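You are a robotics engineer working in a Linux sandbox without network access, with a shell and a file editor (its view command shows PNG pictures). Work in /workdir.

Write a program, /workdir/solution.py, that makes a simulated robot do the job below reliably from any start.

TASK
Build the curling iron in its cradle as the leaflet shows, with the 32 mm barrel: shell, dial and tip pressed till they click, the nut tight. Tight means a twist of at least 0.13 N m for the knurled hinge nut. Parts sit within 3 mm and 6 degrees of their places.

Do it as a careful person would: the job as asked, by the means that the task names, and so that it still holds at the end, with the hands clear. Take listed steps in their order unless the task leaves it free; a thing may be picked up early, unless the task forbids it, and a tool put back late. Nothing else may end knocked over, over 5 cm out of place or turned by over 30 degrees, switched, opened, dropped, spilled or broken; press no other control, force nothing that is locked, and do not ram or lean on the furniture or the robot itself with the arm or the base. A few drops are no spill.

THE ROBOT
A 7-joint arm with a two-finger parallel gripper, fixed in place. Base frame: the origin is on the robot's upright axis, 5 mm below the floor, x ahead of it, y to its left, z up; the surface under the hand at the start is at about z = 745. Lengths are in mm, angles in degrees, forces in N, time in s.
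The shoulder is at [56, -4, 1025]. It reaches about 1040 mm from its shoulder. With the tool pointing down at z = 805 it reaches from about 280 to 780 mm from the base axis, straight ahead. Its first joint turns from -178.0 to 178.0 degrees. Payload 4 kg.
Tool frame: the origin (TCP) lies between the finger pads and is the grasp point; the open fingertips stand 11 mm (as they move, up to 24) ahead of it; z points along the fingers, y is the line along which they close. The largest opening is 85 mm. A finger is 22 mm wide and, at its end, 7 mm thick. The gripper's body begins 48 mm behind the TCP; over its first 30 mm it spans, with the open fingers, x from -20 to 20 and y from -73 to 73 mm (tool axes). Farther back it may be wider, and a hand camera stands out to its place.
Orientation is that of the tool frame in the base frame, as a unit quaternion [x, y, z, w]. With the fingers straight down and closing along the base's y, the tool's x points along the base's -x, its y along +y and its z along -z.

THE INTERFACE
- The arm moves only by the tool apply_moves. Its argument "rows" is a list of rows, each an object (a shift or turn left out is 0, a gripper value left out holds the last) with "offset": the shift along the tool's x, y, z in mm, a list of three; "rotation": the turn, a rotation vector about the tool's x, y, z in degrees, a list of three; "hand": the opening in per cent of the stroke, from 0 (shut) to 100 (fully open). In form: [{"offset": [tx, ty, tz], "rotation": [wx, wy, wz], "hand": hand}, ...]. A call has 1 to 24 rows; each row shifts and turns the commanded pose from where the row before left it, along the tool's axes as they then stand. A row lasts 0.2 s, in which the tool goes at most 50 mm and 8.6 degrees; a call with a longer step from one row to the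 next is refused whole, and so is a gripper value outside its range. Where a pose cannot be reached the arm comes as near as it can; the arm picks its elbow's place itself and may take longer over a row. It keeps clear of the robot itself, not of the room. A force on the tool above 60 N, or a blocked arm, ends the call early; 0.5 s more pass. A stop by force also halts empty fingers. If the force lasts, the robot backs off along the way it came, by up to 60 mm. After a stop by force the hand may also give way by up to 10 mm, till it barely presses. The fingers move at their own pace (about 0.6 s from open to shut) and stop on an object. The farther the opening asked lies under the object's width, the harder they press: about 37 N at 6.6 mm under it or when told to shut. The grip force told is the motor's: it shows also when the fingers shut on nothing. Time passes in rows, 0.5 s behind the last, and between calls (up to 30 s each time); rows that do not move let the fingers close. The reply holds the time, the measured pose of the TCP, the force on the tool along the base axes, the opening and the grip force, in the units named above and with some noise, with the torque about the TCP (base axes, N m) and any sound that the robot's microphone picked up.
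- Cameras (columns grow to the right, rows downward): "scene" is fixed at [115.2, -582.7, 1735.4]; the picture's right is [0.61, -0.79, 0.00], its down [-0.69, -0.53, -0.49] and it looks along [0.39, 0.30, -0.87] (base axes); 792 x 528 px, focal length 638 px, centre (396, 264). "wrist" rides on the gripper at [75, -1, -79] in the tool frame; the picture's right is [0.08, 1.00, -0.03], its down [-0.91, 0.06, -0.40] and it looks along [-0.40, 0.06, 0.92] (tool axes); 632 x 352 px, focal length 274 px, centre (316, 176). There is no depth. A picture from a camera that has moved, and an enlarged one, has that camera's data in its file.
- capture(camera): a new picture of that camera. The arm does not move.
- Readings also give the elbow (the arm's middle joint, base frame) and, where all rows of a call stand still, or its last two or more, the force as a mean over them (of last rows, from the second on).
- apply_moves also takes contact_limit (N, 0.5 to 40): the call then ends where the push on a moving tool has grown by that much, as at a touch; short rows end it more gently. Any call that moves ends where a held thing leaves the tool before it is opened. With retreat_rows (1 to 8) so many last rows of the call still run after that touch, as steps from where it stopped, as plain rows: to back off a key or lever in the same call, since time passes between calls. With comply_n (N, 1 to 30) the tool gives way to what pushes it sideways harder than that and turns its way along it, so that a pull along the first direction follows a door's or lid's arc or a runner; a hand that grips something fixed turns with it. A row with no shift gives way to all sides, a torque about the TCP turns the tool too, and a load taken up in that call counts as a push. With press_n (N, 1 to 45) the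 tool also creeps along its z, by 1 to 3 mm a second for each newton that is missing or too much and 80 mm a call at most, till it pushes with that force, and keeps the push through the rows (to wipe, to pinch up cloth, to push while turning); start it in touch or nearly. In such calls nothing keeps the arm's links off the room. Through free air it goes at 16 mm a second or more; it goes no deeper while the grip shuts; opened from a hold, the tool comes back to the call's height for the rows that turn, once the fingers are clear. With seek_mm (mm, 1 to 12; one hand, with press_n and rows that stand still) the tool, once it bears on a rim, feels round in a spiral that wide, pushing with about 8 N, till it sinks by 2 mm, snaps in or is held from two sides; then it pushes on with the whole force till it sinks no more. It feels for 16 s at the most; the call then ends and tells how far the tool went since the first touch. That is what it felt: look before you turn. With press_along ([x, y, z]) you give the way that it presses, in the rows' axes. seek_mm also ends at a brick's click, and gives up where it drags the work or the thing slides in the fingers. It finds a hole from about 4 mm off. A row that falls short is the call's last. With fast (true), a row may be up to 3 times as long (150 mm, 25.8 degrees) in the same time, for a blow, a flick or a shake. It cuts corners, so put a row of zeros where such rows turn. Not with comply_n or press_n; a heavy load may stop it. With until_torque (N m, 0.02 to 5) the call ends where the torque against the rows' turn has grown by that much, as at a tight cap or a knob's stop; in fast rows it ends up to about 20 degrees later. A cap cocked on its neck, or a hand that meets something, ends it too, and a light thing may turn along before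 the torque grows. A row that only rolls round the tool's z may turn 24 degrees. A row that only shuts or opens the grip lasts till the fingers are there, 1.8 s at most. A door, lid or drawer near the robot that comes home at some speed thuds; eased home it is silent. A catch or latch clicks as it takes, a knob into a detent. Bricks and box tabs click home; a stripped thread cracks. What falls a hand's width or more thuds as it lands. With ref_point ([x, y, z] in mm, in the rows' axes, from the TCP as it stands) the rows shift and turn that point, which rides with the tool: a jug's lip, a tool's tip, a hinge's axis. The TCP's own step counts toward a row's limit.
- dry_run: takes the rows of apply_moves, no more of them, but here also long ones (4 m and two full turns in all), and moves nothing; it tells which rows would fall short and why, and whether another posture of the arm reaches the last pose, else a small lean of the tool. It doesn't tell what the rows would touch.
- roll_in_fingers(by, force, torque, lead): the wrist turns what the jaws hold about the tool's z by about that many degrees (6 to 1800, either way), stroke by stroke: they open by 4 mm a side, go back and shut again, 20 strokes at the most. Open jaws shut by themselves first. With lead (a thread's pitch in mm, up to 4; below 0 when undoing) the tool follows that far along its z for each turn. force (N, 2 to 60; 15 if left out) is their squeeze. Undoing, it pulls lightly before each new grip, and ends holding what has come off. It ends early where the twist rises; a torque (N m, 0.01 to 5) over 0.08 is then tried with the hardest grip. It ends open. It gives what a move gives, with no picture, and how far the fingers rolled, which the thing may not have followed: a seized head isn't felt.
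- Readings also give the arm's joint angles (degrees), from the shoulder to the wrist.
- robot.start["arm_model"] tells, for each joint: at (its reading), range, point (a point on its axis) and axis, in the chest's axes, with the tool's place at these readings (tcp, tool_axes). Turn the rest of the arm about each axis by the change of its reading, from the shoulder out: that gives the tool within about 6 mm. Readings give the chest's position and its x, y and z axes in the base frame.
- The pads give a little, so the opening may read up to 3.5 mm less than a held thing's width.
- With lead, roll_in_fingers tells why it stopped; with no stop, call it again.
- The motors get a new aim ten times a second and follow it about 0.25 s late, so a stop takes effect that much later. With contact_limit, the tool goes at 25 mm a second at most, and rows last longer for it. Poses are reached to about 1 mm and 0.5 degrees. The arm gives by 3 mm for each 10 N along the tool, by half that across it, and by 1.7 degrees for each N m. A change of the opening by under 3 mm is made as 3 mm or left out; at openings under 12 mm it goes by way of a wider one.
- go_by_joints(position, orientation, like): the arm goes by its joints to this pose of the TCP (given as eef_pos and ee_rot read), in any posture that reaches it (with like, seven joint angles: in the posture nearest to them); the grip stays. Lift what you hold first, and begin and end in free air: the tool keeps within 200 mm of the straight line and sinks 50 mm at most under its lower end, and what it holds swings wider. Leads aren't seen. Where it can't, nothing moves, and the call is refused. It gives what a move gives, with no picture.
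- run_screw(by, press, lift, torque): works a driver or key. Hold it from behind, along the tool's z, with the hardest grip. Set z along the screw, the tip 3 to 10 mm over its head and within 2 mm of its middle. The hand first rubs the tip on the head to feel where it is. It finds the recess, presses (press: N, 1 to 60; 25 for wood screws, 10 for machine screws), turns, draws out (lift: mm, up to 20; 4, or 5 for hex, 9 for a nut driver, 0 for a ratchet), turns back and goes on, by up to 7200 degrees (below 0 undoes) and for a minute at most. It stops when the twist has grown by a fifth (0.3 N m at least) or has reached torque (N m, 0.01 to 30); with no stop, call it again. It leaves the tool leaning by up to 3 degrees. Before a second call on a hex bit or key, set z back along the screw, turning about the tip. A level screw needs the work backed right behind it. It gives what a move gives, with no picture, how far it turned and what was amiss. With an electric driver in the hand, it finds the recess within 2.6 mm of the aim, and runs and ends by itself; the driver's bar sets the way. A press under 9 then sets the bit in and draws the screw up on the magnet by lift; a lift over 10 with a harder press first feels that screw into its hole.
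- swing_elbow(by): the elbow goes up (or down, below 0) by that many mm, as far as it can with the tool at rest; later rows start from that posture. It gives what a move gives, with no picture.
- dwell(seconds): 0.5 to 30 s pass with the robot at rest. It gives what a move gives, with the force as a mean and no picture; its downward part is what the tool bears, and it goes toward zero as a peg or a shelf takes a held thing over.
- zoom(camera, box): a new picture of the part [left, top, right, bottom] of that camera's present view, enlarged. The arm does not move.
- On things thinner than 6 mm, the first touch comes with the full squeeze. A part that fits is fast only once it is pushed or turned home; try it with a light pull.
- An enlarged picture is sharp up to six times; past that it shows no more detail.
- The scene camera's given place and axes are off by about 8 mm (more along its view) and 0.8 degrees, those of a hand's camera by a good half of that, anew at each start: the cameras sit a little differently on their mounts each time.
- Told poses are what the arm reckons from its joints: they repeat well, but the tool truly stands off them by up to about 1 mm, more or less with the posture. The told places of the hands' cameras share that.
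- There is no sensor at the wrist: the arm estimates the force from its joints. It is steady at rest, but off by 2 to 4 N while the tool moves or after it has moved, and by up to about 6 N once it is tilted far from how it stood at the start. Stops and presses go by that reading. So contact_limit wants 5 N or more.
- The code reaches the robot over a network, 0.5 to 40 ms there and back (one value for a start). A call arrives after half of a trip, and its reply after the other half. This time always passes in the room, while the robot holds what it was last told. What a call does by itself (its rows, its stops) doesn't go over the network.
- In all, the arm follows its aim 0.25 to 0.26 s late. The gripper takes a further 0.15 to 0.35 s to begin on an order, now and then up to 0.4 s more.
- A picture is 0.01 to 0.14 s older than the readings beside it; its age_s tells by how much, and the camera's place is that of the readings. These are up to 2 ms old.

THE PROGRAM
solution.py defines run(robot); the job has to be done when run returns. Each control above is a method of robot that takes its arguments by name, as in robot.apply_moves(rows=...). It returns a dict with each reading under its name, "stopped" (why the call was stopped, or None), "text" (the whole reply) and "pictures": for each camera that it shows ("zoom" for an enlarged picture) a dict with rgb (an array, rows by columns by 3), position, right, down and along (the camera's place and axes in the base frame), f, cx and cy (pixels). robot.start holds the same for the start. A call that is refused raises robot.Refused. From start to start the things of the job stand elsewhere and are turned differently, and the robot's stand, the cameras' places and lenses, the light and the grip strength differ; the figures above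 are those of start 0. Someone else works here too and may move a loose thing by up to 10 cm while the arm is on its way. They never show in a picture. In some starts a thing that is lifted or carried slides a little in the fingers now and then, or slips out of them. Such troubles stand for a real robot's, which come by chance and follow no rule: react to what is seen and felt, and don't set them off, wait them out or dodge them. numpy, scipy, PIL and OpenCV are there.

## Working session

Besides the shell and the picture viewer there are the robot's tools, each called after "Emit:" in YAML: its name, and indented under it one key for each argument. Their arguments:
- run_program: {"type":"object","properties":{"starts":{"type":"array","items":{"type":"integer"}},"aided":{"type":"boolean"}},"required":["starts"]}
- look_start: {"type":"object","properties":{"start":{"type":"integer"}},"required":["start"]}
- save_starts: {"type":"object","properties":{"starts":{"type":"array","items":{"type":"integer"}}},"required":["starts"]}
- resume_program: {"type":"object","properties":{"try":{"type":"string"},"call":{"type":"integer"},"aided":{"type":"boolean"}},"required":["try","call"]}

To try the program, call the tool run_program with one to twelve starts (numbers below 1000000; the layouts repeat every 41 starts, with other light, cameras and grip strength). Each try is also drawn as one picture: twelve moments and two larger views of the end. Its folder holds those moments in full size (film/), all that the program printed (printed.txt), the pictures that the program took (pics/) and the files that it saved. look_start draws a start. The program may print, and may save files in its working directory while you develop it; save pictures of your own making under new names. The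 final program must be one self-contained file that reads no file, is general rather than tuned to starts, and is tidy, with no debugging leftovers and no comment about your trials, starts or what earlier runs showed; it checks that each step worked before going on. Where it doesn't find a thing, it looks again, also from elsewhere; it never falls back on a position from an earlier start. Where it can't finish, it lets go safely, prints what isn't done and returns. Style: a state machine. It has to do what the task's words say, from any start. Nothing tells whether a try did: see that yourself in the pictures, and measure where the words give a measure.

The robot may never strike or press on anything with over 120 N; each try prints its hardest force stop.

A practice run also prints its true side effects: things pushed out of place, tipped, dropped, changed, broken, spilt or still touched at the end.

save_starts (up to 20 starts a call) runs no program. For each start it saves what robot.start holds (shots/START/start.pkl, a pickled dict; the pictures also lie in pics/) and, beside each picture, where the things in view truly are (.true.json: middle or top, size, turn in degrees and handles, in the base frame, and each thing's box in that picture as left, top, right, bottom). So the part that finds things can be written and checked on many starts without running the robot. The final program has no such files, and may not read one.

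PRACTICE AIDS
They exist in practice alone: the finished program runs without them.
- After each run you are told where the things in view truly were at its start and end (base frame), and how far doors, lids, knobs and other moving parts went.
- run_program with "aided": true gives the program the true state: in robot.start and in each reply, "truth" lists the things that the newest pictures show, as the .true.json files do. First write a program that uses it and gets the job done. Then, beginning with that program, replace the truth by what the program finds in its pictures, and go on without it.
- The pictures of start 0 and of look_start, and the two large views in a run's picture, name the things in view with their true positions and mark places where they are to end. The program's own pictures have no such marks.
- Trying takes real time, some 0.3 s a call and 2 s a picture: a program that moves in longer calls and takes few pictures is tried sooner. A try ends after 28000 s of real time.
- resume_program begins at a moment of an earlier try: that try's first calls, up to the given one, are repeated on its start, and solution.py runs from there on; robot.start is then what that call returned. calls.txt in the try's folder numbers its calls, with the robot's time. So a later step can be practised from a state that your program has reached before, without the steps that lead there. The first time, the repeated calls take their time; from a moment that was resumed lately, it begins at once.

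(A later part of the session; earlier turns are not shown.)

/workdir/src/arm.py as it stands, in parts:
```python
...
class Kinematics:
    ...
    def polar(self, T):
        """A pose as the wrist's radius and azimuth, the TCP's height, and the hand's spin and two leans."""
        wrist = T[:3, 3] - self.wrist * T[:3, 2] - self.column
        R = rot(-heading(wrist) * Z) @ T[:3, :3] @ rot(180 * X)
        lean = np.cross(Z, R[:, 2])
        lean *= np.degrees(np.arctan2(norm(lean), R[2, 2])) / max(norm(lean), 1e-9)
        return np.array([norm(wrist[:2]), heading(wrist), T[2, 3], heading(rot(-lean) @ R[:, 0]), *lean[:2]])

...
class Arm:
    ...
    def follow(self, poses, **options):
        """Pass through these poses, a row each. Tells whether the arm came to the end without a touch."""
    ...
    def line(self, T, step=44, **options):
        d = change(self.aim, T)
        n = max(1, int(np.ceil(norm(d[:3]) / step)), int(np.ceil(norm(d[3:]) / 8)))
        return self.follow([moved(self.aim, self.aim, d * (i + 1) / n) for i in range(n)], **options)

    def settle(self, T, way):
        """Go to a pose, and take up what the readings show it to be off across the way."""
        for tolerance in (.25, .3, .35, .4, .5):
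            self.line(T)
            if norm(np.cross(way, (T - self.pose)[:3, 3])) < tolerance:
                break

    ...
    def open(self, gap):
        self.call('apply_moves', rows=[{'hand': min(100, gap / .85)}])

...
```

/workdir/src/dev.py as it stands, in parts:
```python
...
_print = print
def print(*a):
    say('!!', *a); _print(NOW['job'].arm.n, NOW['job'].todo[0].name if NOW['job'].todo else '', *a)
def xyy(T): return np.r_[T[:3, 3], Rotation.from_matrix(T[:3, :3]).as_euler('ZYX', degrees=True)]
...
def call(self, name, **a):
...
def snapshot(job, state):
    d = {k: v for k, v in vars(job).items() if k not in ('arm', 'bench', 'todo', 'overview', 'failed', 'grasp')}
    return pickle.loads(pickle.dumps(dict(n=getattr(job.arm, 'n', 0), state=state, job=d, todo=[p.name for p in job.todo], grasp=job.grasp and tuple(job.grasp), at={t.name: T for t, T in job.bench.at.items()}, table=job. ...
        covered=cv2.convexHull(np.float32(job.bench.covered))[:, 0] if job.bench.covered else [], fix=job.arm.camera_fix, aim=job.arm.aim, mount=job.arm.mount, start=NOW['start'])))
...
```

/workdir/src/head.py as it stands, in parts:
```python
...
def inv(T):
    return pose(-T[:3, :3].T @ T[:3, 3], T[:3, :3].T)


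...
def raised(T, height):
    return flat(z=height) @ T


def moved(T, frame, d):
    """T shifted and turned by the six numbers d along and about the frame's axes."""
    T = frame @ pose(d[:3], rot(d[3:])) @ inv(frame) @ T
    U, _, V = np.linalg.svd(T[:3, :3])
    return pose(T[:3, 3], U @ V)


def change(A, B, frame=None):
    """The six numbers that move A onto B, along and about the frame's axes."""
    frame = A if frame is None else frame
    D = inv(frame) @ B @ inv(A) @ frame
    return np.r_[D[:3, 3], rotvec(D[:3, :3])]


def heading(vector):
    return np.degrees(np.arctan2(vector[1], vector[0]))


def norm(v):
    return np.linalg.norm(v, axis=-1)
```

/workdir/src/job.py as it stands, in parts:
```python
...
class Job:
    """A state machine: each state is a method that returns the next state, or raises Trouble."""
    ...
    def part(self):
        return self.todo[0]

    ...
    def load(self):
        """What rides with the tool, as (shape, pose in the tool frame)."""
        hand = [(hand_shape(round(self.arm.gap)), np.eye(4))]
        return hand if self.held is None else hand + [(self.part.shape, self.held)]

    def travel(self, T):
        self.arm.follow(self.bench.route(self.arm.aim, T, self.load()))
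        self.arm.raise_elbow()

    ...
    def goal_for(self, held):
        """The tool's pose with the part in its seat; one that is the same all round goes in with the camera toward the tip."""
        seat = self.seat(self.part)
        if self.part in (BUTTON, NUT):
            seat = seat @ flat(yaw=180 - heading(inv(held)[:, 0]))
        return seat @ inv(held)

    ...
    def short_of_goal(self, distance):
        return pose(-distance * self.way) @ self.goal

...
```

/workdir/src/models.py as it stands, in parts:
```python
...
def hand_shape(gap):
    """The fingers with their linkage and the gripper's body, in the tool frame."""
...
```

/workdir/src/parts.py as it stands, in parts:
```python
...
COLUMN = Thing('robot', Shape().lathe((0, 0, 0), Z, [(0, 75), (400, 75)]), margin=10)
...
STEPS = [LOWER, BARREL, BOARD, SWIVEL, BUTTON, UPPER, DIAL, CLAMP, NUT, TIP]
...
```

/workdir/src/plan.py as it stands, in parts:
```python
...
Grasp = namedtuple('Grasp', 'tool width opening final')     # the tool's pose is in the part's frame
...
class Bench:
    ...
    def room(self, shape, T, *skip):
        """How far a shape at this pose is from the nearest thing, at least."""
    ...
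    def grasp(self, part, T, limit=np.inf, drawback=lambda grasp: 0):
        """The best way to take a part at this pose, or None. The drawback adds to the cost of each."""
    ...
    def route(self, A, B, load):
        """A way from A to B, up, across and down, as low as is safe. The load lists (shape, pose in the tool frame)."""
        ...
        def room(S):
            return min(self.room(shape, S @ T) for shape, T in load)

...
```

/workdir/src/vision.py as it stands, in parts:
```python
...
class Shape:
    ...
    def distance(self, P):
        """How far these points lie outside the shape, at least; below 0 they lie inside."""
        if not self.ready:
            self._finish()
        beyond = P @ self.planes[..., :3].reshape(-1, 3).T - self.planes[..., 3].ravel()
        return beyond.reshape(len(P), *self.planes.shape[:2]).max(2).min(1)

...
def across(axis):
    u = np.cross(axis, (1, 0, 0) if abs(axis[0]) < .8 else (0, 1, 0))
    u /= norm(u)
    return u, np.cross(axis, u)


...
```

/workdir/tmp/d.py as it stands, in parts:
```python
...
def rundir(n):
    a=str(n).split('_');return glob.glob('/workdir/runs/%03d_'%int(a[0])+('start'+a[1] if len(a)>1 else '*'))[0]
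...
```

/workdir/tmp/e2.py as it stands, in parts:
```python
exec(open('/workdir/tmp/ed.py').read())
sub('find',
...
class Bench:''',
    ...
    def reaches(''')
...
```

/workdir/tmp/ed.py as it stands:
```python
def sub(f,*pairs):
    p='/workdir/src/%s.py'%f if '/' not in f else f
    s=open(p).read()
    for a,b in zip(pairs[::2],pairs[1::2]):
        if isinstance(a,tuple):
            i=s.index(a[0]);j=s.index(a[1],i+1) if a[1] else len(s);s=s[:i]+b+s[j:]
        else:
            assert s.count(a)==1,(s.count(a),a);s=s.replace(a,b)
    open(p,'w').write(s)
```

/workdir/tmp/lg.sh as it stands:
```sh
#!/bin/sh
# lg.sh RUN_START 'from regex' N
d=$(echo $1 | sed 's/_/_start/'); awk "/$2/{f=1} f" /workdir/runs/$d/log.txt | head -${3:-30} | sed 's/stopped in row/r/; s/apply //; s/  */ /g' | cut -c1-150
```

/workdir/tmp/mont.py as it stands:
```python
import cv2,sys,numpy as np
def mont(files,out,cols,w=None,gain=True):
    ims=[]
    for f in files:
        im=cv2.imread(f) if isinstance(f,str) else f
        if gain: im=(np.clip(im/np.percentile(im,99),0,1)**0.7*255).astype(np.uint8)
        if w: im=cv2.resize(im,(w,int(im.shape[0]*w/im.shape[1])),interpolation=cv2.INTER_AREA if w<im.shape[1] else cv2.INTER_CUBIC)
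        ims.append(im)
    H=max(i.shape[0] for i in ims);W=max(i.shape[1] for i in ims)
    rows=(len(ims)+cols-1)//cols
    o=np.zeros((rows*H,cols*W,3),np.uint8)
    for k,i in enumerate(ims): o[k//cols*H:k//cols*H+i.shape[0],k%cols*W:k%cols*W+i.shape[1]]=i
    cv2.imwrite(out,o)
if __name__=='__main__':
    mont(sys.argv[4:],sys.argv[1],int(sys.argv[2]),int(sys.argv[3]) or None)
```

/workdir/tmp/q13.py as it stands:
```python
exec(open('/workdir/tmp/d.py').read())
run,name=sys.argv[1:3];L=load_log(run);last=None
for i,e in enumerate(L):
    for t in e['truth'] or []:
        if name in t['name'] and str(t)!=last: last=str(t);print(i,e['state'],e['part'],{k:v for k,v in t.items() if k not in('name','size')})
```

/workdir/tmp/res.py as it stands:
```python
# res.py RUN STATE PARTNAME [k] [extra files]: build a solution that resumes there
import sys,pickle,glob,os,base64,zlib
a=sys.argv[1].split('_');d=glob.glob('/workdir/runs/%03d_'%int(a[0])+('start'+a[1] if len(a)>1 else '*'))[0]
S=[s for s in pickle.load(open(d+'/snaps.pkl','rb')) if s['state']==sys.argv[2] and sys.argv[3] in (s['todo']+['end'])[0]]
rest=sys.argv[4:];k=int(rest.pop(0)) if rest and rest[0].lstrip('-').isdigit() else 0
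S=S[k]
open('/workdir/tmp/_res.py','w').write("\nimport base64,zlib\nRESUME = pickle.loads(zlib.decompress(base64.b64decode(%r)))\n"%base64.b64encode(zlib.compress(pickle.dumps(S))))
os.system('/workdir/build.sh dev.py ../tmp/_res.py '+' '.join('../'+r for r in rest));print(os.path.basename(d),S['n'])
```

Emit:
run_program:
  starts: [56,49,43,50,44,45,53,54]
  aided: true

```text
start 56: the program ran to its end; ended at 1205 s after 903 calls; force stops 0; side effects: none; picture: runs/035_start56/film.png
truly, at the start (base frame, mm): lower handle shell middle [487.0, -670.0, 764.0], turned 99.0 degrees; medium barrel middle [700.0, 15.0, 756.0], turned 59.0 degrees; control board middle [318.0, -489.0, 758.0], turned -141.0 degrees; cord swivel middle [285.0, -371.0, 749.0], turned 149.0 degrees; power button middle [609.0, -73.0, 749.0], turned 27.0 degrees; iron clamp middle [413.0, -185.0, 753.0], turned 51.0 degrees; upper handle shell middle [373.0, -579.0, 748.0], turned -105.0 degrees; heat dial middle [165.0, -465.0, 747.0], turned 140.0 degrees; knurled hinge nut middle [654.0, -255.0, 747.0], turned 159.0 degrees; cool tip middle [619.0, 97.0, 755.0], turned 164.0 degrees
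truly, at the end (base frame, mm): lower handle shell middle [503.0, -362.0, 781.0], turned -125.0 degrees; medium barrel middle [585.0, -244.0, 774.0], turned -129.0 degrees; iron clamp middle [527.0, -298.0, 783.0], turned -125.0 degrees; upper handle shell middle [495.0, -373.0, 783.0], turned -125.0 degrees; heat dial middle [513.0, -349.0, 798.0], turned -125.0 degrees; knurled hinge nut middle [553.0, -290.0, 803.0], turned -116.0 degrees; cool tip middle [641.0, -161.0, 774.0], turned 157.0 degrees; thin barrel middle [639.0, 37.0, 755.0], turned 55.0 degrees; thick barrel middle [730.0, -70.0, 759.0], turned 19.0 degrees
571 upper shell insert: the upper shell does not go in
903  The curling iron is built.
cpu 48

start 49: the program ran to its end; ended at 1033 s after 778 calls; force stops 0; side effects: none; picture: runs/035_start49/film.png
truly, at the start (base frame, mm): lower handle shell middle [291.0, -833.0, 765.0], turned 175.0 degrees; medium barrel middle [652.0, -142.0, 757.0], turned 46.0 degrees; control board middle [148.0, -510.0, 758.0], turned -142.0 degrees; cord swivel middle [116.0, -711.0, 749.0], turned -92.0 degrees; power button middle [409.0, -134.0, 750.0], turned -87.0 degrees; iron clamp middle [300.0, -317.0, 754.0], turned 49.0 degrees; upper handle shell middle [387.0, -647.0, 749.0], turned -131.0 degrees; heat dial middle [469.0, -41.0, 747.0], turned 109.0 degrees; knurled hinge nut middle [94.0, -630.0, 747.0], turned 97.0 degrees; cool tip middle [717.0, 21.0, 756.0], turned 149.0 degrees; thin barrel middle [547.0, -99.0, 755.0], turned 31.0 degrees; thick barrel middle [715.0, -212.0, 760.0], turned 63.0 degrees
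truly, at the end (base frame, mm): lower handle shell middle [428.0, -466.0, 782.0], turned -128.0 degrees; medium barrel middle [517.0, -353.0, 775.0], turned 161.0 degrees; cord swivel middle [367.0, -544.0, 774.0], turned -128.0 degrees; power button middle [401.0, -501.0, 787.0], turned -36.0 degrees; iron clamp middle [456.0, -403.0, 784.0], turned -128.0 degrees; upper handle shell middle [419.0, -477.0, 783.0], turned -128.0 degrees; heat dial middle [438.0, -453.0, 799.0], turned -128.0 degrees; knurled hinge nut middle [482.0, -397.0, 803.0], turned 150.0 degrees; cool tip middle [579.0, -275.0, 775.0], turned -134.0 degrees; thin barrel middle [547.0, -99.0, 755.0], turned 31.0 degrees; thick barrel middle [715.0, -212.0, 760.0], turned 63.0 degrees
429 upper shell approach: the upper shell is no longer where it was
542 dial carry: no free way
778  The curling iron is built.
cpu 47

start 43: the program ran to its end; ended at 994 s after 727 calls; force stops 0; side effects: none; picture: runs/035_start43/film.png
truly, at the start (base frame, mm): lower handle shell middle [357.0, -253.0, 763.0], turned -27.0 degrees; medium barrel middle [485.0, 352.0, 755.0], turned 91.0 degrees; control board middle [376.0, -341.0, 756.0], turned -44.0 degrees; cord swivel middle [512.0, -389.0, 747.0], turned -114.0 degrees; power button middle [462.0, 499.0, 748.0], turned -158.0 degrees; iron clamp middle [307.0, 35.0, 752.0], turned -85.0 degrees; upper handle shell middle [376.0, -559.0, 747.0], turned -157.0 degrees; heat dial middle [439.0, 143.0, 745.0], turned -97.0 degrees; knurled hinge nut middle [588.0, -192.0, 745.0], turned -18.0 degrees; cool tip middle [348.0, 448.0, 754.0], turned -143.0 degrees
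truly, at the end (base frame, mm): lower handle shell middle [526.0, -84.0, 780.0], turned -93.0 degrees; medium barrel middle [532.0, 60.0, 773.0], turned 180.0 degrees; cord swivel middle [522.0, -183.0, 772.0], turned -92.0 degrees; power button middle [525.0, -128.0, 785.0], turned -71.0 degrees; iron clamp middle [513.0, -16.0, 782.0], turned -93.0 degrees; upper handle shell middle [526.0, -98.0, 781.0], turned -93.0 degrees; heat dial middle [528.0, -68.0, 797.0], turned -93.0 degrees; knurled hinge nut middle [530.0, 4.0, 801.0], turned 71.0 degrees; cool tip middle [537.0, 160.0, 772.0], turned 146.0 degrees; thin barrel middle [413.0, 304.0, 753.0], turned 89.0 degrees; thick barrel middle [567.0, 291.0, 758.0], turned 70.0 degrees; leaflet middle [758.0, -151.0, 871.0], turned -82.0 degrees
727  The curling iron is built.
cpu 38

start 50: the program ran to its end; ended at 717 s after 631 calls; force stops 0; side effects: none; picture: runs/035_start50/film.png
truly, at the start (base frame, mm): lower handle shell middle [709.0, -463.0, 757.0], turned -71.0 degrees; medium barrel middle [631.0, 194.0, 749.0], turned 71.0 degrees; control board middle [321.0, -497.0, 750.0], turned -113.0 degrees; cord swivel middle [491.0, -129.0, 741.0], turned 41.0 degrees; power button middle [453.0, -303.0, 742.0], turned 65.0 degrees; iron clamp middle [399.0, -141.0, 746.0], turned -104.0 degrees; upper handle shell middle [468.0, -517.0, 741.0], turned 62.0 degrees; heat dial middle [688.0, 0.0, 739.0], turned 163.0 degrees; knurled hinge nut middle [314.0, -339.0, 739.0], turned 96.0 degrees; cool tip middle [526.0, 311.0, 748.0], turned -164.0 degrees; leaflet middle [847.0, -129.0, 865.0], turned -113.0 degrees
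truly, at the end (base frame, mm): 
447 dial carry: stopped in row 6: the held thing left the tool; the commanded pose is now the measured one
478 dial carry: no free way
625 dial insert: the dial does not go in
631 dial Not in place: dial, clamp, nut, tip.
cpu 41

start 44: the program ran to its end; ended at 909 s after 660 calls; force stops 0; side effects: none; picture: runs/035_start44/film.png
truly, at the start (base frame, mm): lower handle shell middle [355.0, -708.0, 757.0], turned -11.0 degrees; medium barrel middle [636.0, -7.0, 749.0], turned 49.0 degrees; control board middle [318.0, -511.0, 750.0], turned -2.0 degrees; cord swivel middle [415.0, -104.0, 741.0], turned -51.0 degrees; power button middle [136.0, -463.0, 742.0], turned 93.0 degrees; iron clamp middle [290.0, -321.0, 746.0], turned -112.0 degrees; upper handle shell middle [463.0, -563.0, 741.0], turned -149.0 degrees; heat dial middle [274.0, -211.0, 739.0], turned -101.0 degrees; knurled hinge nut middle [235.0, -502.0, 739.0], turned -24.0 degrees; cool tip middle [577.0, 169.0, 748.0], turned 156.0 degrees
truly, at the end (base frame, mm): lower handle shell middle [457.0, -375.0, 774.0], turned -123.0 degrees; medium barrel middle [535.0, -254.0, 767.0], turned 150.0 degrees; cord swivel middle [402.0, -458.0, 766.0], turned -123.0 degrees; power button middle [434.0, -412.0, 779.0], turned 151.0 degrees; iron clamp middle [479.0, -310.0, 776.0], turned -123.0 degrees; upper handle shell middle [449.0, -387.0, 775.0], turned -123.0 degrees; heat dial middle [466.0, -362.0, 791.0], turned -123.0 degrees; knurled hinge nut middle [505.0, -301.0, 795.0], turned 35.0 degrees; cool tip middle [589.0, -170.0, 766.0], turned -12.0 degrees; thin barrel middle [600.0, 47.0, 747.0], turned 41.0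 degrees; thick barrel middle [753.0, -36.0, 751.0], turned 79.0 degrees
660  The curling iron is built.
cpu 40

start 45: the program ran to its end; ended at 964 s after 727 calls; force stops 0; side effects: none; picture: runs/035_start45/film.png
truly, at the start (base frame, mm): lower handle shell middle [323.0, -603.0, 763.0], turned -107.0 degrees; medium barrel middle [516.0, -159.0, 755.0], turned 48.0 degrees; control board middle [190.0, -719.0, 756.0], turned 68.0 degrees; cord swivel middle [125.0, -641.0, 747.0], turned -130.0 degrees; power button middle [499.0, 23.0, 748.0], turned 180.0 degrees; iron clamp middle [164.0, -348.0, 752.0], turned 55.0 degrees; upper handle shell middle [226.0, -796.0, 747.0], turned -117.0 degrees; heat dial middle [86.0, -689.0, 746.0], turned -33.0 degrees; knurled hinge nut middle [237.0, -361.0, 746.0], turned 161.0 degrees; cool tip middle [362.0, -68.0, 754.0], turned 176.0 degrees
truly, at the end (base frame, mm): lower handle shell middle [293.0, -488.0, 780.0], turned -130.0 degrees; medium barrel middle [387.0, -378.0, 773.0], turned -126.0 degrees; power button middle [266.0, -522.0, 785.0], turned -130.0 degrees; iron clamp middle [324.0, -427.0, 782.0], turned -130.0 degrees; upper handle shell middle [284.0, -499.0, 781.0], turned -130.0 degrees; heat dial middle [304.0, -477.0, 797.0], turned -131.0 degrees; knurled hinge nut middle [350.0, -421.0, 801.0], turned -148.0 degrees; cool tip middle [452.0, -303.0, 773.0], turned -106.0 degrees; thin barrel middle [420.0, -111.0, 753.0], turned 40.0 degrees; thick barrel middle [600.0, -247.0, 758.0], turned 73.0 degrees; leaflet middle [578.0, -607.0, 871.0], turned -132.0 degrees
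293 swivel approach: the swivel is no longer where it was
727  The curling iron is built.
cpu 40

start 53: the program ran to its end; ended at 941 s after 711 calls; force stops 0; side effects: none; picture: runs/035_start53/film.png
truly, at the start (base frame, mm): lower handle shell middle [442.0, -508.0, 764.0], turned -139.0 degrees; medium barrel middle [627.0, -130.0, 756.0], turned 38.0 degrees; control board middle [129.0, -568.0, 757.0], turned 177.0 degrees; cord swivel middle [62.0, -692.0, 748.0], turned 76.0 degrees; power button middle [2.0, -529.0, 749.0], turned 6.0 degrees; iron clamp middle [205.0, -394.0, 753.0], turned -124.0 degrees; upper handle shell middle [159.0, -810.0, 748.0], turned 24.0 degrees; heat dial middle [238.0, -217.0, 746.0], turned -149.0 degrees; knurled hinge nut middle [335.0, -209.0, 746.0], turned -5.0 degrees; cool tip middle [587.0, 1.0, 755.0], turned 138.0 degrees; thin barrel middle [561.0, -88.0, 754.0], turned 37.0 degrees; thick barrel middle [679.0, -273.0, 759.0], turned 85.0 degrees
truly, at the end (base frame, mm): lower handle shell middle [324.0, -458.0, 781.0], turned -139.0 degrees; medium barrel middle [432.0, -364.0, 774.0], turned 147.0 degrees; cord swivel middle [249.0, -523.0, 773.0], turned -139.0 degrees; power button middle [292.0, -488.0, 786.0], turned 43.0 degrees; iron clamp middle [363.0, -402.0, 783.0], turned -139.0 degrees; upper handle shell middle [314.0, -468.0, 782.0], turned -139.0 degrees; heat dial middle [337.0, -448.0, 798.0], turned -139.0 degrees; knurled hinge nut middle [391.0, -401.0, 802.0], turned 37.0 degrees; cool tip middle [508.0, -298.0, 773.0], turned -85.0 degrees; thin barrel middle [561.0, -88.0, 754.0], turned 37.0 degrees; thick barrel middle [679.0, -273.0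, 759.0], turned 85.0 degrees; leaflet middle [554.0, -610.0, 872.0], turned -138.0 degrees
421 upper shell approach: the upper shell is no longer where it was
711  The curling iron is built.
cpu 40

start 54: the program ran to its end; ended at 1030 s after 773 calls; force stops 0; side effects: none; picture: runs/035_start54/film.png
truly, at the start (base frame, mm): lower handle shell middle [633.0, -328.0, 768.0], turned 108.0 degrees; medium barrel middle [481.0, 297.0, 760.0], turned 92.0 degrees; control board middle [493.0, -420.0, 761.0], turned -99.0 degrees; cord swivel middle [410.0, -252.0, 752.0], turned 65.0 degrees; power button middle [391.0, 455.0, 753.0], turned 41.0 degrees; iron clamp middle [366.0, -20.0, 757.0], turned -60.0 degrees; upper handle shell middle [497.0, -542.0, 752.0], turned 180.0 degrees; heat dial middle [347.0, 187.0, 750.0], turned -146.0 degrees; knurled hinge nut middle [773.0, -424.0, 750.0], turned -66.0 degrees; cool tip middle [336.0, 288.0, 759.0], turned -158.0 degrees; leaflet middle [723.0, 38.0, 876.0], turned -86.0 degrees; thin barrel middle [409.0, 273.0, 758.0], turned 95.0 degrees
truly, at the end (base frame, mm): lower handle shell middle [544.0, -103.0, 785.0], turned -86.0 degrees; medium barrel middle [534.0, 41.0, 778.0], turned -174.0 degrees; cord swivel middle [552.0, -202.0, 777.0], turned -86.0 degrees; power button middle [549.0, -146.0, 790.0], turned 137.0 degrees; iron clamp middle [523.0, -38.0, 787.0], turned -86.0 degrees; upper handle shell middle [545.0, -117.0, 786.0], turned -86.0 degrees; heat dial middle [544.0, -86.0, 802.0], turned -85.0 degrees; knurled hinge nut middle [538.0, -15.0, 806.0], turned 32.0 degrees; cool tip middle [526.0, 141.0, 777.0], turned -175.0 degrees; leaflet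 middle [723.0, 38.0, 876.0], turned -86.0 degrees; thin barrel middle [409.0, 273.0, 758.0], turned 95.0 degrees; thick barrel middle [552.0, 317.0, 763.0], turned 84.0 degrees
773  The curling iron is built.
cpu 36
```

```bash
cd /workdir && tmp/lg.sh 035_50 'APPROACH dial' 12; python3 tmp/q13.py 035_50 dial | head -4; sed -n '440,449p' runs/035_start50/calls.txt | cut -c1-200; tmp/lg.sh 035_49 'TAKE dial' 7; grep 'sight_built' runs/035_start56/log.txt | awk 'NR%2==0' | sed 's/  */ /g' | head -11; tmp/lg.sh 035_56 'TAKE upper' 11; awk '/INSERT upper/{f=1;next} /RELEASE|RECOVER/{if(f)printf " ||\n";f=0} f&&/err/{gsub(/.*err /,"");gsub(/ rot.*/,"");gsub(/  */," ");printf "%s",$0}' runs/035_start56/log.txt
```

```text
429 t503 cpu38 APPROACH dial 
 #85 sight dial 1 0.98 [ 0.11 0.46 0.01 0. -0. -0. ]
 #86 sight dial 1 0.98 [-0.24 0.05 -0. -0. 0. 0. ]
437 t513 cpu38 TAKE dial polar [628. 0. 759. 15. 0. 0.] final True opening 36 width 21.5
 443 F [0.14, 0.09, 1.81] gap 21.8 
 #87 sight_held dial 1 0.96 [-0.01 0.03 0. 0. 0. 0. ]
 #88 sight_held dial 1 0.98 [-0.22 0.03 0.72 0. 3.44 -0. ]
446 t522 cpu38 CARRY dial 
 447 F [-0.9, 0.9, -0.2] gap 0.0 r 6: the held thing left the tool; the commanded pose is now the measured one 
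!! carry: r 6: the held thing left the tool; the commanded pose is now the measured one
447 t523 cpu39 RECOVER dial 
448 t524 cpu39 APPROACH dial 
0 find_cradle lower shell {'centre': [688.0, 0.0, 739.0], 'yaw': 163.0, 'tilt': 0, 'foot_top_z': [732.0, 746.0]}
87 take dial {'centre': [688.0, 1.0, 764.0], 'yaw': 162.0, 'tilt': 0, 'foot_top_z': [757.0, 771.0]}
92 take dial {'centre': [726.0, -38.0, 765.0], 'yaw': 7.0, 'tilt': 180, 'foot_top_z': [758.0, 772.0]}
94 approach dial {'centre': [720.0, -23.0, 739.0], 'yaw': 8.0, 'tilt': 180, 'foot_top_z': [732.0, 746.0]}
440 515.6 s apply_moves
441 516.3 s apply_moves
442 518.1 s apply_moves
443 519.4 s apply_moves
444 520.3 s apply_moves
445 521.5 s dwell
446 521.5 s zoom
447 523.4 s apply_moves
448 524.5 s dwell
449 525.3 s apply_moves
536 t614 cpu40 TAKE dial polar [410. -6. 767. 6. 0. -0.] final True opening 36 width 21.5
 539 F [0.37, -0.21, -0.49] gap 22.0 
 #104 sight_held dial 1 0.99 [-0.65 -0.01 0. -0. 0. 0. ]
 #105 sight_held dial 1 0.99 [-0.43 -0.03 0.12 -0. 3.29 0. ]
542 t620 cpu40 CARRY dial 
!! carry: no free way
542 t620 cpu41 RECOVER dial 
 #24 sight_built lower shell 4 0.91 [ 0.1 -0.08 0.35 0.42 -0.25 0.06]
 #35 sight_built 32 mm barrel 4 0.97 [-0.45 0.34 0.5 -0.02 -0.07 0.28]
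 #46 sight_built board 2 0.95 [-0.65 0.08 0.96 -0.49 0.28 0.15]
 #57 sight_built swivel 2 0.96 [ 0.07 0.58 0.27 1.22 0.68 -1.03]
 #68 sight_built button 2 0.98 [-0.1 0.01 0.3 0.01 -0.26 0. ]
 #71 sight_built board 2 0.94 [-0.01 -0.32 0.72 -0.09 0.22 0.53]
 #74 sight_built swivel 2 0.97 [ 0.09 0.59 0.32 -0.93 0.78 -0.62]
 #84 sight_built board 2 0.93 [-0.55 0.38 0.48 -0.15 0.17 -0.04]
 #87 sight_built swivel 2 0.99 [-0.49 0.87 2.07 -0.77 11.52 -0.08]
 #90 sight_built swivel 2 0.96 [-0.6 1.15 0.09 -0.73 0.9 -0.29]
 #100 sight_built upper shell 4 0.90 [ 0.39 0.23 0.68 -0.38 0.86 -0.44]
409 t483 cpu37 TAKE upper shell polar [656. -62. 765. -43. 0. 0.] final True opening 50 width 35.6
 416 F [0.46, 1.63, 0.55] gap 35.9 
 #77 sight_held upper shell 3 0.97 [ 0.3 0.37 -0. -0. 0. 0.02]
 #78 sight_held upper shell 3 0.97 [ 0.54 0.37 -0.42 -0. 0.34 0.02]
421 t493 cpu38 CARRY upper shell 
 #79 sight_held upper shell 3 0.98 [-0.01 -0.05 -0. -0. 0. -0.06]
 #80 sight_held upper shell 3 0.96 [ 0.18 -0.03 -0.71 -0. 0.16 -0.04]
 #81 sight_cradle cradle 1 0.98 [ 0.15 0.12 0.26 -0. 0. -0.01]
428 t499 cpu38 INSERT upper shell 
 431 6 err [-0.16 0.52 7.09] rot [-0.1 -0.5 -0.1] F [0.1, 0.5, 1.5] gap 35.9 r 23 
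 434 6 err [0.23 0.31 4.49] rot [-0.1 -0.1 0. ] F [1.0, 2.1, 0.8] gap 35.9 r 8 
[-0.16 0.52 7.09][0.23 0.31 4.49][-0.33 0.41 4.19][ 1.02 -0.49 3.89][-0.1 -0.28 3.89][0.94 0.68 3.89][0.83 0.84 3.89][-0.75 0.49 4.09][-0.83 0.79 3.89][-0.43 -0.51 3.99][-0.65 -0.18 3.99][1.01 0.23 3.89][1.11 0.79 3.79][0.48 0.12 3.69][0.42 0.2 3.69][-0.03 1.22 3.79][0.13 1.33 3.79][ 1.6 -0.45 3.59][ 1.54 -0.01 3.59][-0.82 -0.29 3.79][-0.79 -0.15 3.69][-1.03 0.9 3.79][-0.86 1.01 3.79][ 0.93 -0.18 3.89][0.73 0.29 3.89][-0.14 -0.92 3.69][ 0.02 -0.81 3.69][-1.05 0.4 3.89][-1.05 0.76 3.89][0.91 0.9 3.79][1.11 0.79 3.69][-0.78 -1.23 3.79][-0.75 -1.09 3.79][-0.87 1.37 3.99][-0.73 1.35 3.99][ 1. -1.35 3.59][ 0.75 -1.16 3.59][ 1.35 -0.26 3.69][1.26 0.04 3.69][-0.09 0.94 3.89][-0.06 1.08 3.89][0.76 1.65 3.59][0.73 1.87 3.59][-1.34 -0.77 4.09][-1.01 -0.54 4.09][-1.67 0.94 3.69][-1.14 1.06 3.59] ||
[0.49 0.58 2.12][0.18 0.85 0.92][ 0.4 0.52 -0.48] ||
```

```bash
cd /workdir && for d in runs/03[1-5]_*; do [ -f $d/log.pkl ] && echo $(basename $d) $(grep -h 'no longer\|slid\|left the' $d/printed.txt | sed 's/approach: the.*/moved/; s/: .* slid.*/ slid/; s/: .*left the.*/ LOST/'); done | awk '{split($1,a,"start");print a[2]%41, $0}' | sort -n; python3 tmp/q13.py 034_8 lower | head -5; cat > tmp/x1.py <<'E'

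def carry(self):
    arm = self.arm
    self.goal = self.goal_for(self.held)
    path = self.bench.route(arm.aim, raised(self.short_of_goal(self.part.entry), 18), self.load())
    for T in path[:12]:
        try: arm.follow([T])
        except Trouble as e: _print(str(e)[:60])
        r = arm.call('capture', camera='wrist')
        t = [t for t in r['truth'] if 'dial' in t['name']]
        _print(xyy(arm.pose)[:4].round(), arm.gap, [round(self.bench.room(s, arm.pose @ K)) for s, K in self.load()], [(q['centre'], q['tilt']) for q in t])
        if arm.gap < 5: break
Job.carry = carry
E
python3 tmp/res.py 035_50 carry dial 0 tmp/x1.py
```

```text
0 033_start0
1 033_start1 414 upper shell moved 442 upper shell moved
2 031_start2
2 034_start2 391 upper shell moved
2 035_start43
3 031_start3
3 035_start44
4 032_start4
4 035_start45 293 swivel moved
5 033_start5 285 swivel moved
6 033_start6 344 button moved
6 034_start6
7 033_start7
8 033_start8 452 swivel moved 476 swivel moved 502 swivel moved
8 034_start8 173 lower shell moved 195 lower shell moved
8 035_start49 429 upper shell moved
9 032_start9 256 board moved 476 dial carry LOST
9 035_start50 447 dial carry LOST
10 033_start10 660 clamp moved
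11 033_start11 448 dial moved 483 dial carry slid 493 dial moved
11 034_start11 415 upper shell carry slid
12 032_start12 411 upper shell moved 439 upper shell moved
12 035_start53 421 upper shell moved
13 031_start13 415 upper shell moved
13 035_start54
14 031_start14
15 034_start15
15 035_start56
16 034_start16
17 034_start17
18 034_start18 455 dial moved
19 032_start19 266 board moved
0 find_cradle lower shell {'centre': [291.0, -833.0, 765.0], 'yaw': 175.0, 'tilt': 0, 'foot_top_z': [740.0, 789.0]}
24 approach lower shell {'centre': [251.0, -627.0, 765.0], 'yaw': -171.0, 'tilt': 0, 'foot_top_z': [740.0, 789.0]}
26 approach lower shell {'centre': [223.0, -639.0, 765.0], 'yaw': -170.0, 'tilt': 0, 'foot_top_z': [740.0, 789.0]}
30 take lower shell {'centre': [223.0, -640.0, 789.0], 'yaw': -170.0, 'tilt': 0, 'foot_top_z': [765.0, 814.0]}
32 carry lower shell {'centre': [428.0, -466.0, 817.0], 'yaw': -128.0, 'tilt': 0, 'foot_top_z': [792.0, 841.0]}
035_start50 446
```

Emit:
resume_program:
  try: "035_start50"
  call: 446
  aided: true

```text
start 50: the program ran to its end; ended at 524 s after 6 calls; force stops 0; side effects: none; picture: runs/036_start50/film.png
truly, at the start (base frame, mm): lower handle shell middle [709.0, -463.0, 757.0], turned -71.0 degrees; medium barrel middle [631.0, 194.0, 749.0], turned 71.0 degrees; control board middle [321.0, -497.0, 750.0], turned -113.0 degrees; cord swivel middle [491.0, -129.0, 741.0], turned 41.0 degrees; power button middle [453.0, -303.0, 742.0], turned 65.0 degrees; iron clamp middle [399.0, -141.0, 746.0], turned -104.0 degrees; upper handle shell middle [468.0, -517.0, 741.0], turned 62.0 degrees; heat dial middle [688.0, 0.0, 739.0], turned 163.0 degrees; knurled hinge nut middle [314.0, -339.0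, 739.0], turned 96.0 degrees; cool tip middle [526.0, 311.0, 748.0], turned -164.0 degrees; leaflet middle [847.0, -129.0, 865.0], turned -113.0 degrees
truly, at the end (base frame, mm): lower handle shell middle [567.0, -232.0, 774.0], turned -105.0 degrees; medium barrel middle [604.0, -92.0, 767.0], turned -105.0 degrees; iron clamp middle [399.0, -141.0, 746.0], turned -104.0 degrees; upper handle shell middle [564.0, -246.0, 775.0], turned -105.0 degrees; heat dial middle [691.0, -11.0, 740.0], turned 177.0 degrees; knurled hinge nut middle [314.0, -339.0, 739.0], turned 96.0 degrees; cool tip middle [526.0, 311.0, 748.0], turned -164.0 degrees; thick barrel middle [739.0, 125.0, 752.0], turned 51.0 degrees; leaflet middle [847.0, -129.0, 865.0], turned -113.0 degrees; thin barrel middle [518.0, 188.0, 747.0], turned 42.0 degrees
[688.   1. 814.  15.] 21.8 [30, 28] [([688.0, 1.0, 795.0], 0)]
[688.   1. 844.  15.] 21.8 [43, 42] [([688.0, 1.0, 824.0], 0)]
stopped in row 1: the held thing left the tool; the commande
[682. -20. 843.  23.] 0.0 [34, 35] [([691.0, -11.0, 740.0], 1)]
452 dial Not in place: dial, clamp, nut, tip.
cpu 1
```

```bash
cd /workdir && cat > tmp/e3.py <<'E'
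exec(open('/workdir/tmp/ed.py').read())
sub('job',"""        self.arm.follow(self.bench.route(self.arm.aim, T, self.load()))
""","""        \"\"\"Go to a pose over all that is in the way; gently, if something is held.\"\"\"
        path = self.bench.route(self.arm.aim, T, self.load())
        if self.held is not None:
            path = [S for A, B in zip([self.arm.aim, *path], path) for S in straight(A, B, 12, 4)]
        self.arm.follow(path)
""")
sub('head',"def heading(",'''def straight(A, B, step, turn=8):
    """Poses from A to B, no more than a step and a turn apart."""
    d = change(A, B)
    n = max(1, int(np.ceil(norm(d[:3]) / step)), int(np.ceil(norm(d[3:]) / turn)))
    return [moved(A, A, d * (i + 1) / n) for i in range(n)]


def heading(''')
sub('arm',("        d = change(self.aim, T)\n        n = max","    def settle"),"""        return self.follow(straight(self.aim, T, step), **options)

""")
E
python3 tmp/e3.py; cat > tmp/x1.py <<'E'

def recover(self):
    self.arm.rest(); self.arm.open(60)
    r = self.arm.call('capture', camera='wrist')
    _print(xyy(self.arm.pose)[:3], [(q['centre'], q['tilt']) for q in r['truth'] if 'dial' in q['name']])
Job.recover = recover
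E
python3 tmp/res.py 035_50 carry dial 0 tmp/x1.py
```

```text
035_start50 446
```

Emit:
resume_program:
  try: "035_start50"
  call: 446
  aided: true

```text
start 50: the program ran to its end; ended at 521 s after 0 calls; force stops 0; side effects: mi dial is still touched; picture: runs/037_start50/film.png
truly, at the start (base frame, mm): lower handle shell middle [709.0, -463.0, 757.0], turned -71.0 degrees; medium barrel middle [631.0, 194.0, 749.0], turned 71.0 degrees; control board middle [321.0, -497.0, 750.0], turned -113.0 degrees; cord swivel middle [491.0, -129.0, 741.0], turned 41.0 degrees; power button middle [453.0, -303.0, 742.0], turned 65.0 degrees; iron clamp middle [399.0, -141.0, 746.0], turned -104.0 degrees; upper handle shell middle [468.0, -517.0, 741.0], turned 62.0 degrees; heat dial middle [688.0, 0.0, 739.0], turned 163.0 degrees; knurled hinge nut middle [314.0, -339.0, 739.0], turned 96.0 degrees; cool tip middle [526.0, 311.0, 748.0], turned -164.0 degrees; leaflet middle [847.0, -129.0, 865.0], turned -113.0 degrees
truly, at the end (base frame, mm): lower handle shell middle [567.0, -232.0, 774.0], turned -105.0 degrees; medium barrel middle [604.0, -92.0, 767.0], turned -105.0 degrees; iron clamp middle [399.0, -141.0, 746.0], turned -104.0 degrees; upper handle shell middle [564.0, -246.0, 775.0], turned -105.0 degrees; heat dial middle [688.0, 1.0, 764.0], turned 162.0 degrees; knurled hinge nut middle [314.0, -339.0, 739.0], turned 96.0 degrees; cool tip middle [526.0, 311.0, 748.0], turned -164.0 degrees; thick barrel middle [739.0, 125.0, 752.0], turned 51.0 degrees; leaflet middle [847.0, -129.0, 865.0], turned -113.0 degrees; thin barrel middle [518.0, 188.0, 747.0], turned 42.0 degrees
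446 dial le.dumps(dict(n=getattr(job.arm, 'n', 0), state=state, job=d, todo=[p.name for p in job.todo], grasp=job.grasp and tuple(job.grasp), at={t.name: T for t, T in job.bench.at.items()}, table=job.bench.table,
                        ~~~~~~~~~~~~^^^^^^^^^^^^^^^^^^^^^^^^^^^^^^^^^^^^^^^^^^^^^^^^^^^^^^^^^^^^^^^^^^^^^^^^^^^^^^^^^^^^^^^^^^^^^^^^^^^^^^^^^^^^^^^^^^^^^^^^^^^^^^^^^^^^^^^^^^^^^^^^^^^^^^^^^^^^^^^^^^^^^^^^^^^^^^^^^^^^^^^^^^^^^^^^^^^^
        covered=cv2.convexHull(np.float32(job.bench.covered))[:, 0] if job.bench.covered else [], fix=job.arm.camera_fix, aim=job.arm.aim, mount=job.arm.mount, start=NOW['start'])))
        ^^^^^^^^^^^^^^^^^^^^^^^^^^^^^^^^^^^^^^^^^^^^^^^^^^^^^^^^^^^^^^^^^^^^^^^^^^^^^^^^^^^^^^^^^^^^^^^^^^^^^^^^^^^^^^^^^^^^^^^^^^^^^^^^^^^^^^^^^^^^^^^^^^^^^^^^^^^^^^^^^^^^^^^^^^^^
_pickle.PicklingError: Can't pickle <class '<run_path>.Job'>: import of module '<run_path>' failed

cpu 0
```

```bash
cd /workdir && sed -i "s/'overview', 'failed', 'grasp')}/'overview', 'failed', 'grasp', 'find_cradle')}/" src/dev.py && python3 tmp/res.py 035_50 carry dial 0 tmp/x1.py
```

```text
035_start50 446
```

Emit:
resume_program:
  try: "035_start50"
  call: 446
  aided: true

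```text
start 50: the program ran to its end; ended at 916 s after 207 calls; force stops 0; side effects: none; picture: runs/038_start50/film.png
truly, at the start (base frame, mm): lower handle shell middle [709.0, -463.0, 757.0], turned -71.0 degrees; medium barrel middle [631.0, 194.0, 749.0], turned 71.0 degrees; control board middle [321.0, -497.0, 750.0], turned -113.0 degrees; cord swivel middle [491.0, -129.0, 741.0], turned 41.0 degrees; power button middle [453.0, -303.0, 742.0], turned 65.0 degrees; iron clamp middle [399.0, -141.0, 746.0], turned -104.0 degrees; upper handle shell middle [468.0, -517.0, 741.0], turned 62.0 degrees; heat dial middle [688.0, 0.0, 739.0], turned 163.0 degrees; knurled hinge nut middle [314.0, -339.0, 739.0], turned 96.0 degrees; cool tip middle [526.0, 311.0, 748.0], turned -164.0 degrees; leaflet middle [847.0, -129.0, 865.0], turned -113.0 degrees
truly, at the end (base frame, mm): lower handle shell middle [567.0, -233.0, 774.0], turned -105.0 degrees; medium barrel middle [604.0, -94.0, 767.0], turned -127.0 degrees; iron clamp middle [568.0, -165.0, 776.0], turned -105.0 degrees; upper handle shell middle [564.0, -247.0, 775.0], turned -105.0 degrees; heat dial middle [572.0, -218.0, 791.0], turned -104.0 degrees; knurled hinge nut middle [589.0, -148.0, 795.0], turned 172.0 degrees; cool tip middle [629.0, 3.0, 766.0], turned 169.0 degrees; thin barrel middle [518.0, 188.0, 747.0], turned 42.0 degrees; thick barrel middle [739.0, 125.0, 752.0], turned 51.0 degrees; leaflet middle [847.0, -129.0, 865.0], turned -113.0 degrees
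653  The curling iron is built.
cpu 7
```

```bash
cd /workdir && tmp/lg.sh 038_50 'CARRY dial' 8; head -4 runs/038_start50/calls.txt; sed -n '446,452p' runs/038_start50/calls.txt; tail -7 runs/036_start50/calls.txt; tmp/lg.sh 034_11 'TAKE upper' 9; grep -h 'sight_held' runs/03[1-5]_*/log.txt | awk 'NR%2==0' | sed 's/[][]/ /g' | awk '{n=NF; if ($(n-5)^2+$(n-3)^2>4 || $(n-1)^2>25) print}' | sed 's/  */ /g'
```

```text
446 t522 cpu0 CARRY dial 
 #0 sight_held dial 1 0.98 [ 0.18 0.08 0. 0. -0. 0. ]
 #1 sight_held dial 1 0.97 [-0.2 0.09 0.77 0. 3.39 -0. ]
 #2 sight_cradle cradle 1 0.95 [ 0.21 0.14 0.07 0. 0. -0.01]
 #3 sight_host peg dial 1 1.00 [ 0.22 0.14 0. -0. 0. 0. ]
452 t530 cpu1 INSERT dial 
 458 6 err [ 0.01 -0.04 0.74] rot [ 0.1 -0. 0.3] F [-0.2, -0.1, 3.9] gap 21.8 
458 t537 cpu1 PRESS dial 
1 0.9 s apply_moves
2 7.3 s go_by_joints
3 8.8 s apply_moves
4 13.9 s apply_moves
446 521.5 s zoom
447 527.0 s apply_moves
448 528.9 s apply_moves
449 530.1 s dwell
450 530.1 s zoom
451 530.2 s capture
452 530.3 s zoom
446 521.5 s zoom
447 522.5 s apply_moves
448 522.6 s capture
449 523.3 s apply_moves
450 523.3 s capture
451 524.3 s apply_moves
452 524.3 s capture
398 t466 cpu31 TAKE upper shell polar [633. -46. 761. 3. -0. 0.] final True opening 50 width 35.6
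 405 F [-1.7, -2.15, -0.21] gap 36.0 
 #79 sight_held upper shell 3 0.99 [ 0.04 0.47 -0. -0. 0. 0.11]
 #80 sight_held upper shell 3 1.00 [ 0.12 0.47 -0.07 0. 0.29 0.12]
410 t475 cpu31 CARRY upper shell 
 #81 sight_held upper shell 3 0.85 [-0.44 -0.82 -0. -0. 0. 0.13]
 #82 sight_held upper shell 3 0.97 [ 0.22 -0.12 5.5 0. 0.42 0.15]
!! carry: the upper shell slid in the fingers
415 t479 cpu32 RECOVER upper shell 
 #125 sight_held nut 1 0.99 1.41 -0.08 -1.54 0. 1.41 -0. 
 #66 sight_held button 1 0.97 -0.81 0.31 2.32 0. 4.61 -0. 
 #84 sight_held upper shell 3 0.90 0.06 0.46 -2.1 0. 0.07 0.32 
 #86 sight_held upper shell 3 0.94 0.15 0.33 -2.14 0. 0.05 0.01 
 #81 sight_held upper shell 3 0.89 1.56 -0.11 1.86 -0.02 3.09 0.46 
 #48 sight_held swivel 1 0.99 -1.78 0.26 1.79 0. -1.29 0.1 
 #50 sight_held swivel 1 1.00 -1.38 0.16 1.71 0. -1.11 0.3 
 #104 sight_held dial 1 0.99 -1.32 -0.11 1.83 0. -0.77 0. 
 #130 sight_held tip 1 0.98 1.08 0.03 -0.61 0. 5.18 -0.04 
 #64 sight_held button 1 0.92 0.77 0.21 -2.51 0. -2.33 0. 
 #96 sight_held dial 1 0.68 2.03 -0.07 0.76 0. 8.33 -0. 
 #98 sight_held dial 1 0.76 -5.06 -0.25 -2.82 -0. -4.97 0. 
 #66 sight_held button 1 0.97 -0.56 0.11 0.97 -0. 5.36 0. 
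 #117 sight_held nut 1 0.98 -1.82 0.12 0.88 0. -2.59 -0. 
 #69 sight_held button 1 0.96 -0.39 -0.23 2.11 0. 6.31 0. 
 #28 sight_held 32 mm barrel 3 0.96 -1.74 -0.18 1.43 -0. -0.97 -0.29 
 #43 sight_held board 2 0.96 0.95 -0.09 2.85 -0. 3.23 0.05 
 #82 sight_held upper shell 3 0.97 0.22 -0.12 5.5 0. 0.42 0.15 
 #115 sight_held clamp 3 0.89 0.16 -0.4 2.35 2.48 0.71 -0.06 
 #64 sight_held button 1 0.92 0.8 0.2 -2.45 0. -1.67 0. 
 #48 sight_held swivel 2 0.92 -1.85 0.17 1.54 0. -1.34 -0.01 
 #74 sight_held button 1 0.97 -1.33 -0.27 2.06 0. 4.31 0. 
 #117 sight_held upper shell 3 0.78 0.05 -0.05 2.39 0. 0.06 0.06 
 #130 sight_held upper shell 3 0.77 0.27 -0.05 2.99 0.01 0.53 -0.43 
 #78 sight_held upper shell 3 0.88 0.95 -0.23 2.98 -0.03 3.37 0.53 
 #114 sight_held nut 1 0.97 1.53 -0.03 -1.67 -0. 1.48 0. 
 #53 sight_held swivel 2 0.93 -1.1 0.33 1.79 -0. -0.93 -0.16 
 #92 sight_held upper shell 3 0.89 0.82 0.28 2.04 -0.01 2.87 0.42 
 #41 sight_held board 2 0.96 0.47 -0.06 2.07 0. 1.42 -0.05 
 #95 sight_held upper shell 3 0.97 0.12 0.08 3.69 0. 0.43 -0.16 
 #115 sight_held nut 1 0.95 1.12 -0.24 -1.84 -0. 1.7 -0. 
```

```bash
cd /workdir && cat >> tmp/d.py <<'E'

def offline(run,state,part,k=0):
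    S=[s for s in pickle.load(open(rundir(run)+'/snaps.pkl','rb')) if s['state']==state and part in (s['todo']+['end'])[0]][k]
    class R: pass
    r=R();r.start=dict(S['start']);r.start['pictures']={'wrist':dict(S['start']['pictures']['wrist'],rgb=np.zeros((352,632,3),np.uint8))}
    job=Job(r);by=dict(BY,robot=COLUMN);a=job.arm;a.aim=a.pose=S['aim'];a.camera_fix=S['fix']
    vars(job).update(S['job']);job.todo=[by[n] for n in S['todo']];job.grasp=S['grasp'] and Grasp(*S['grasp'])
    job.bench.at={by[n]:T for n,T in S['at'].items()};job.bench.table=S['table'];job.bench.covered=list(S['covered'])
    if job.grasp: a.reply['finger_gap']=job.grasp.width
    return job
E
cat > tmp/q19.py <<'E'
exec(open('/workdir/tmp/d.py').read())
for run in ('035_49','033_10'):
    j=offline(run,'carry','dial');k=j.arm.kinematics;G=j.goal_for(j.held)
    print(k.polar(j.arm.aim),k.polar(G),k.polar(j.goal_for(inv(j.grasp.tool))),[j.bench.reaches(raised(G,h)) for h in (0,31,70,130)],[j.bench.room(hand_shape(22),raised(G,h)) for h in (0,31,70,130)],xyy(j.held),xyy(inv(j.grasp.tool)))
E
python3 tmp/q19.py
```

```text
[410.48  -5.67 791.76   5.79   0.    -0.  ] [589.17 -50.17 817.72 173.38   0.    -0.  ] [590.37 -50.19 818.14 -78.11   0.    -0.  ] [False, False, False, False] [np.float64(2.0584677049136673), np.float64(23.508467706750267), np.float64(57.25846770050384), 60.0] [  -1.2    -0.01   25.88 -108.49   -0.    180.  ] [   0.    -0.    26.3    0.     0.  -180. ]
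[445.91  -9.07 795.87   8.96   0.    -0.  ] [ 621.32  -39.58  822.6  -168.7     0.     -0.  ] [620.95 -39.55 822.65 -85.39   0.    -0.  ] [False, False, False, False] [np.float64(2.4334122842917907), np.float64(23.88341228977648), np.float64(57.63341231529141), 60.0] [   0.31    0.34   26.26  -83.34    0.   -180.  ] [   0.    -0.    26.3    0.     0.  -180. ]
```

```bash
cd /workdir && cat > tmp/q20.py <<'E'
exec(open('/workdir/tmp/d.py').read())
from scipy.spatial import ConvexHull
for p in STEPS:
    H=p.shape.hull;lo,hi=H.min(0),H.max(0);P=lo+np.random.rand(200000,3)*(hi-lo)
    c=np.vstack([Q[p.shape.distance(Q)<0] for Q in np.split(P,20)]).mean(0)
    E=np.unique(ConvexHull(H).equations.round(3),axis=0);out=[]
    for e in E:
        n=e[:3];d=-(n@c+e[3]);u,v=across(n);q=c+(d-.001)*n
        pts=np.array([q+k*w for k in(-1,1) for w in(u,v)])
        if (pts@E[:,:3].T+E[:,3]).max()<.03:
            up=-n;out.append((round(np.degrees(np.arctan2(up[1],up[2]))),round(np.degrees(-np.arcsin(np.clip(up[0],-1,1)))),round(d)))
    if p.round: out=[o for o in out if o[1]==0]
    print(p.name,c.round(),sorted(set(out)))
E
python3 tmp/q20.py
```

```text
lower shell [-6.  0.  7.] [(-180, -80, 105), (-90, 0, 18), (0, 0, 7), (0, 90, 91), (90, 0, 18), (180, 10, 26)]
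32 mm barrel [-61.   0.  17.] [(-180, 0, 16), (-115, -1, 16), (-60, 0, 16), (0, -90, 93), (0, 0, 17), (60, 0, 16), (115, -1, 16), (180, 90, 103)]
board [-5. -0.  8.] [(-100, 0, 11), (0, 0, 8), (100, 0, 10), (180, -56, 38)]
swivel [11. -0.  9.] [(-180, 0, 9), (-180, 90, 30), (-90, 6, 11), (0, -90, 21), (0, 1, 9), (90, 6, 11)]
button [ 0. -0.  8.] [(0, 0, 8), (180, 0, 11)]
upper shell [-0. -0.  8.] [(-180, 90, 85), (-90, 0, 18), (0, -90, 85), (0, 0, 8), (90, 0, 18), (180, 0, 9)]
dial [-0.  0.  7.] [(0, 0, 7), (180, 0, 7)]
clamp [ 88. -32.  10.] [(-179, 3, 11), (-97, 15, 20), (0, 0, 10), (75, 0, 20)]
nut [0. 0. 8.] [(0, 0, 8), (180, 0, 6)]
tip [ 1.  0. 16.] [(-165, -36, 17), (-165, 0, 15), (-135, -36, 17), (-135, 0, 15), (-105, -36, 17), (-105, 0, 15), (-75, -36, 17), (-75, 0, 15), (-45, -36, 17), (-45, 0, 15), (-15, -36, 17), (-15, 0, 15), (15, -36, 17), (15, 0, 15), (45, -36, 17), (45, 0, 15), (75, -36, 17), (75, 0, 15), (105, -36, 17), (105, 0, 15), (135, -36, 17), (135, 0, 15), (165, -36, 17), (165, 0, 15), (180, -90, 13), (180, 90, 12)]
```

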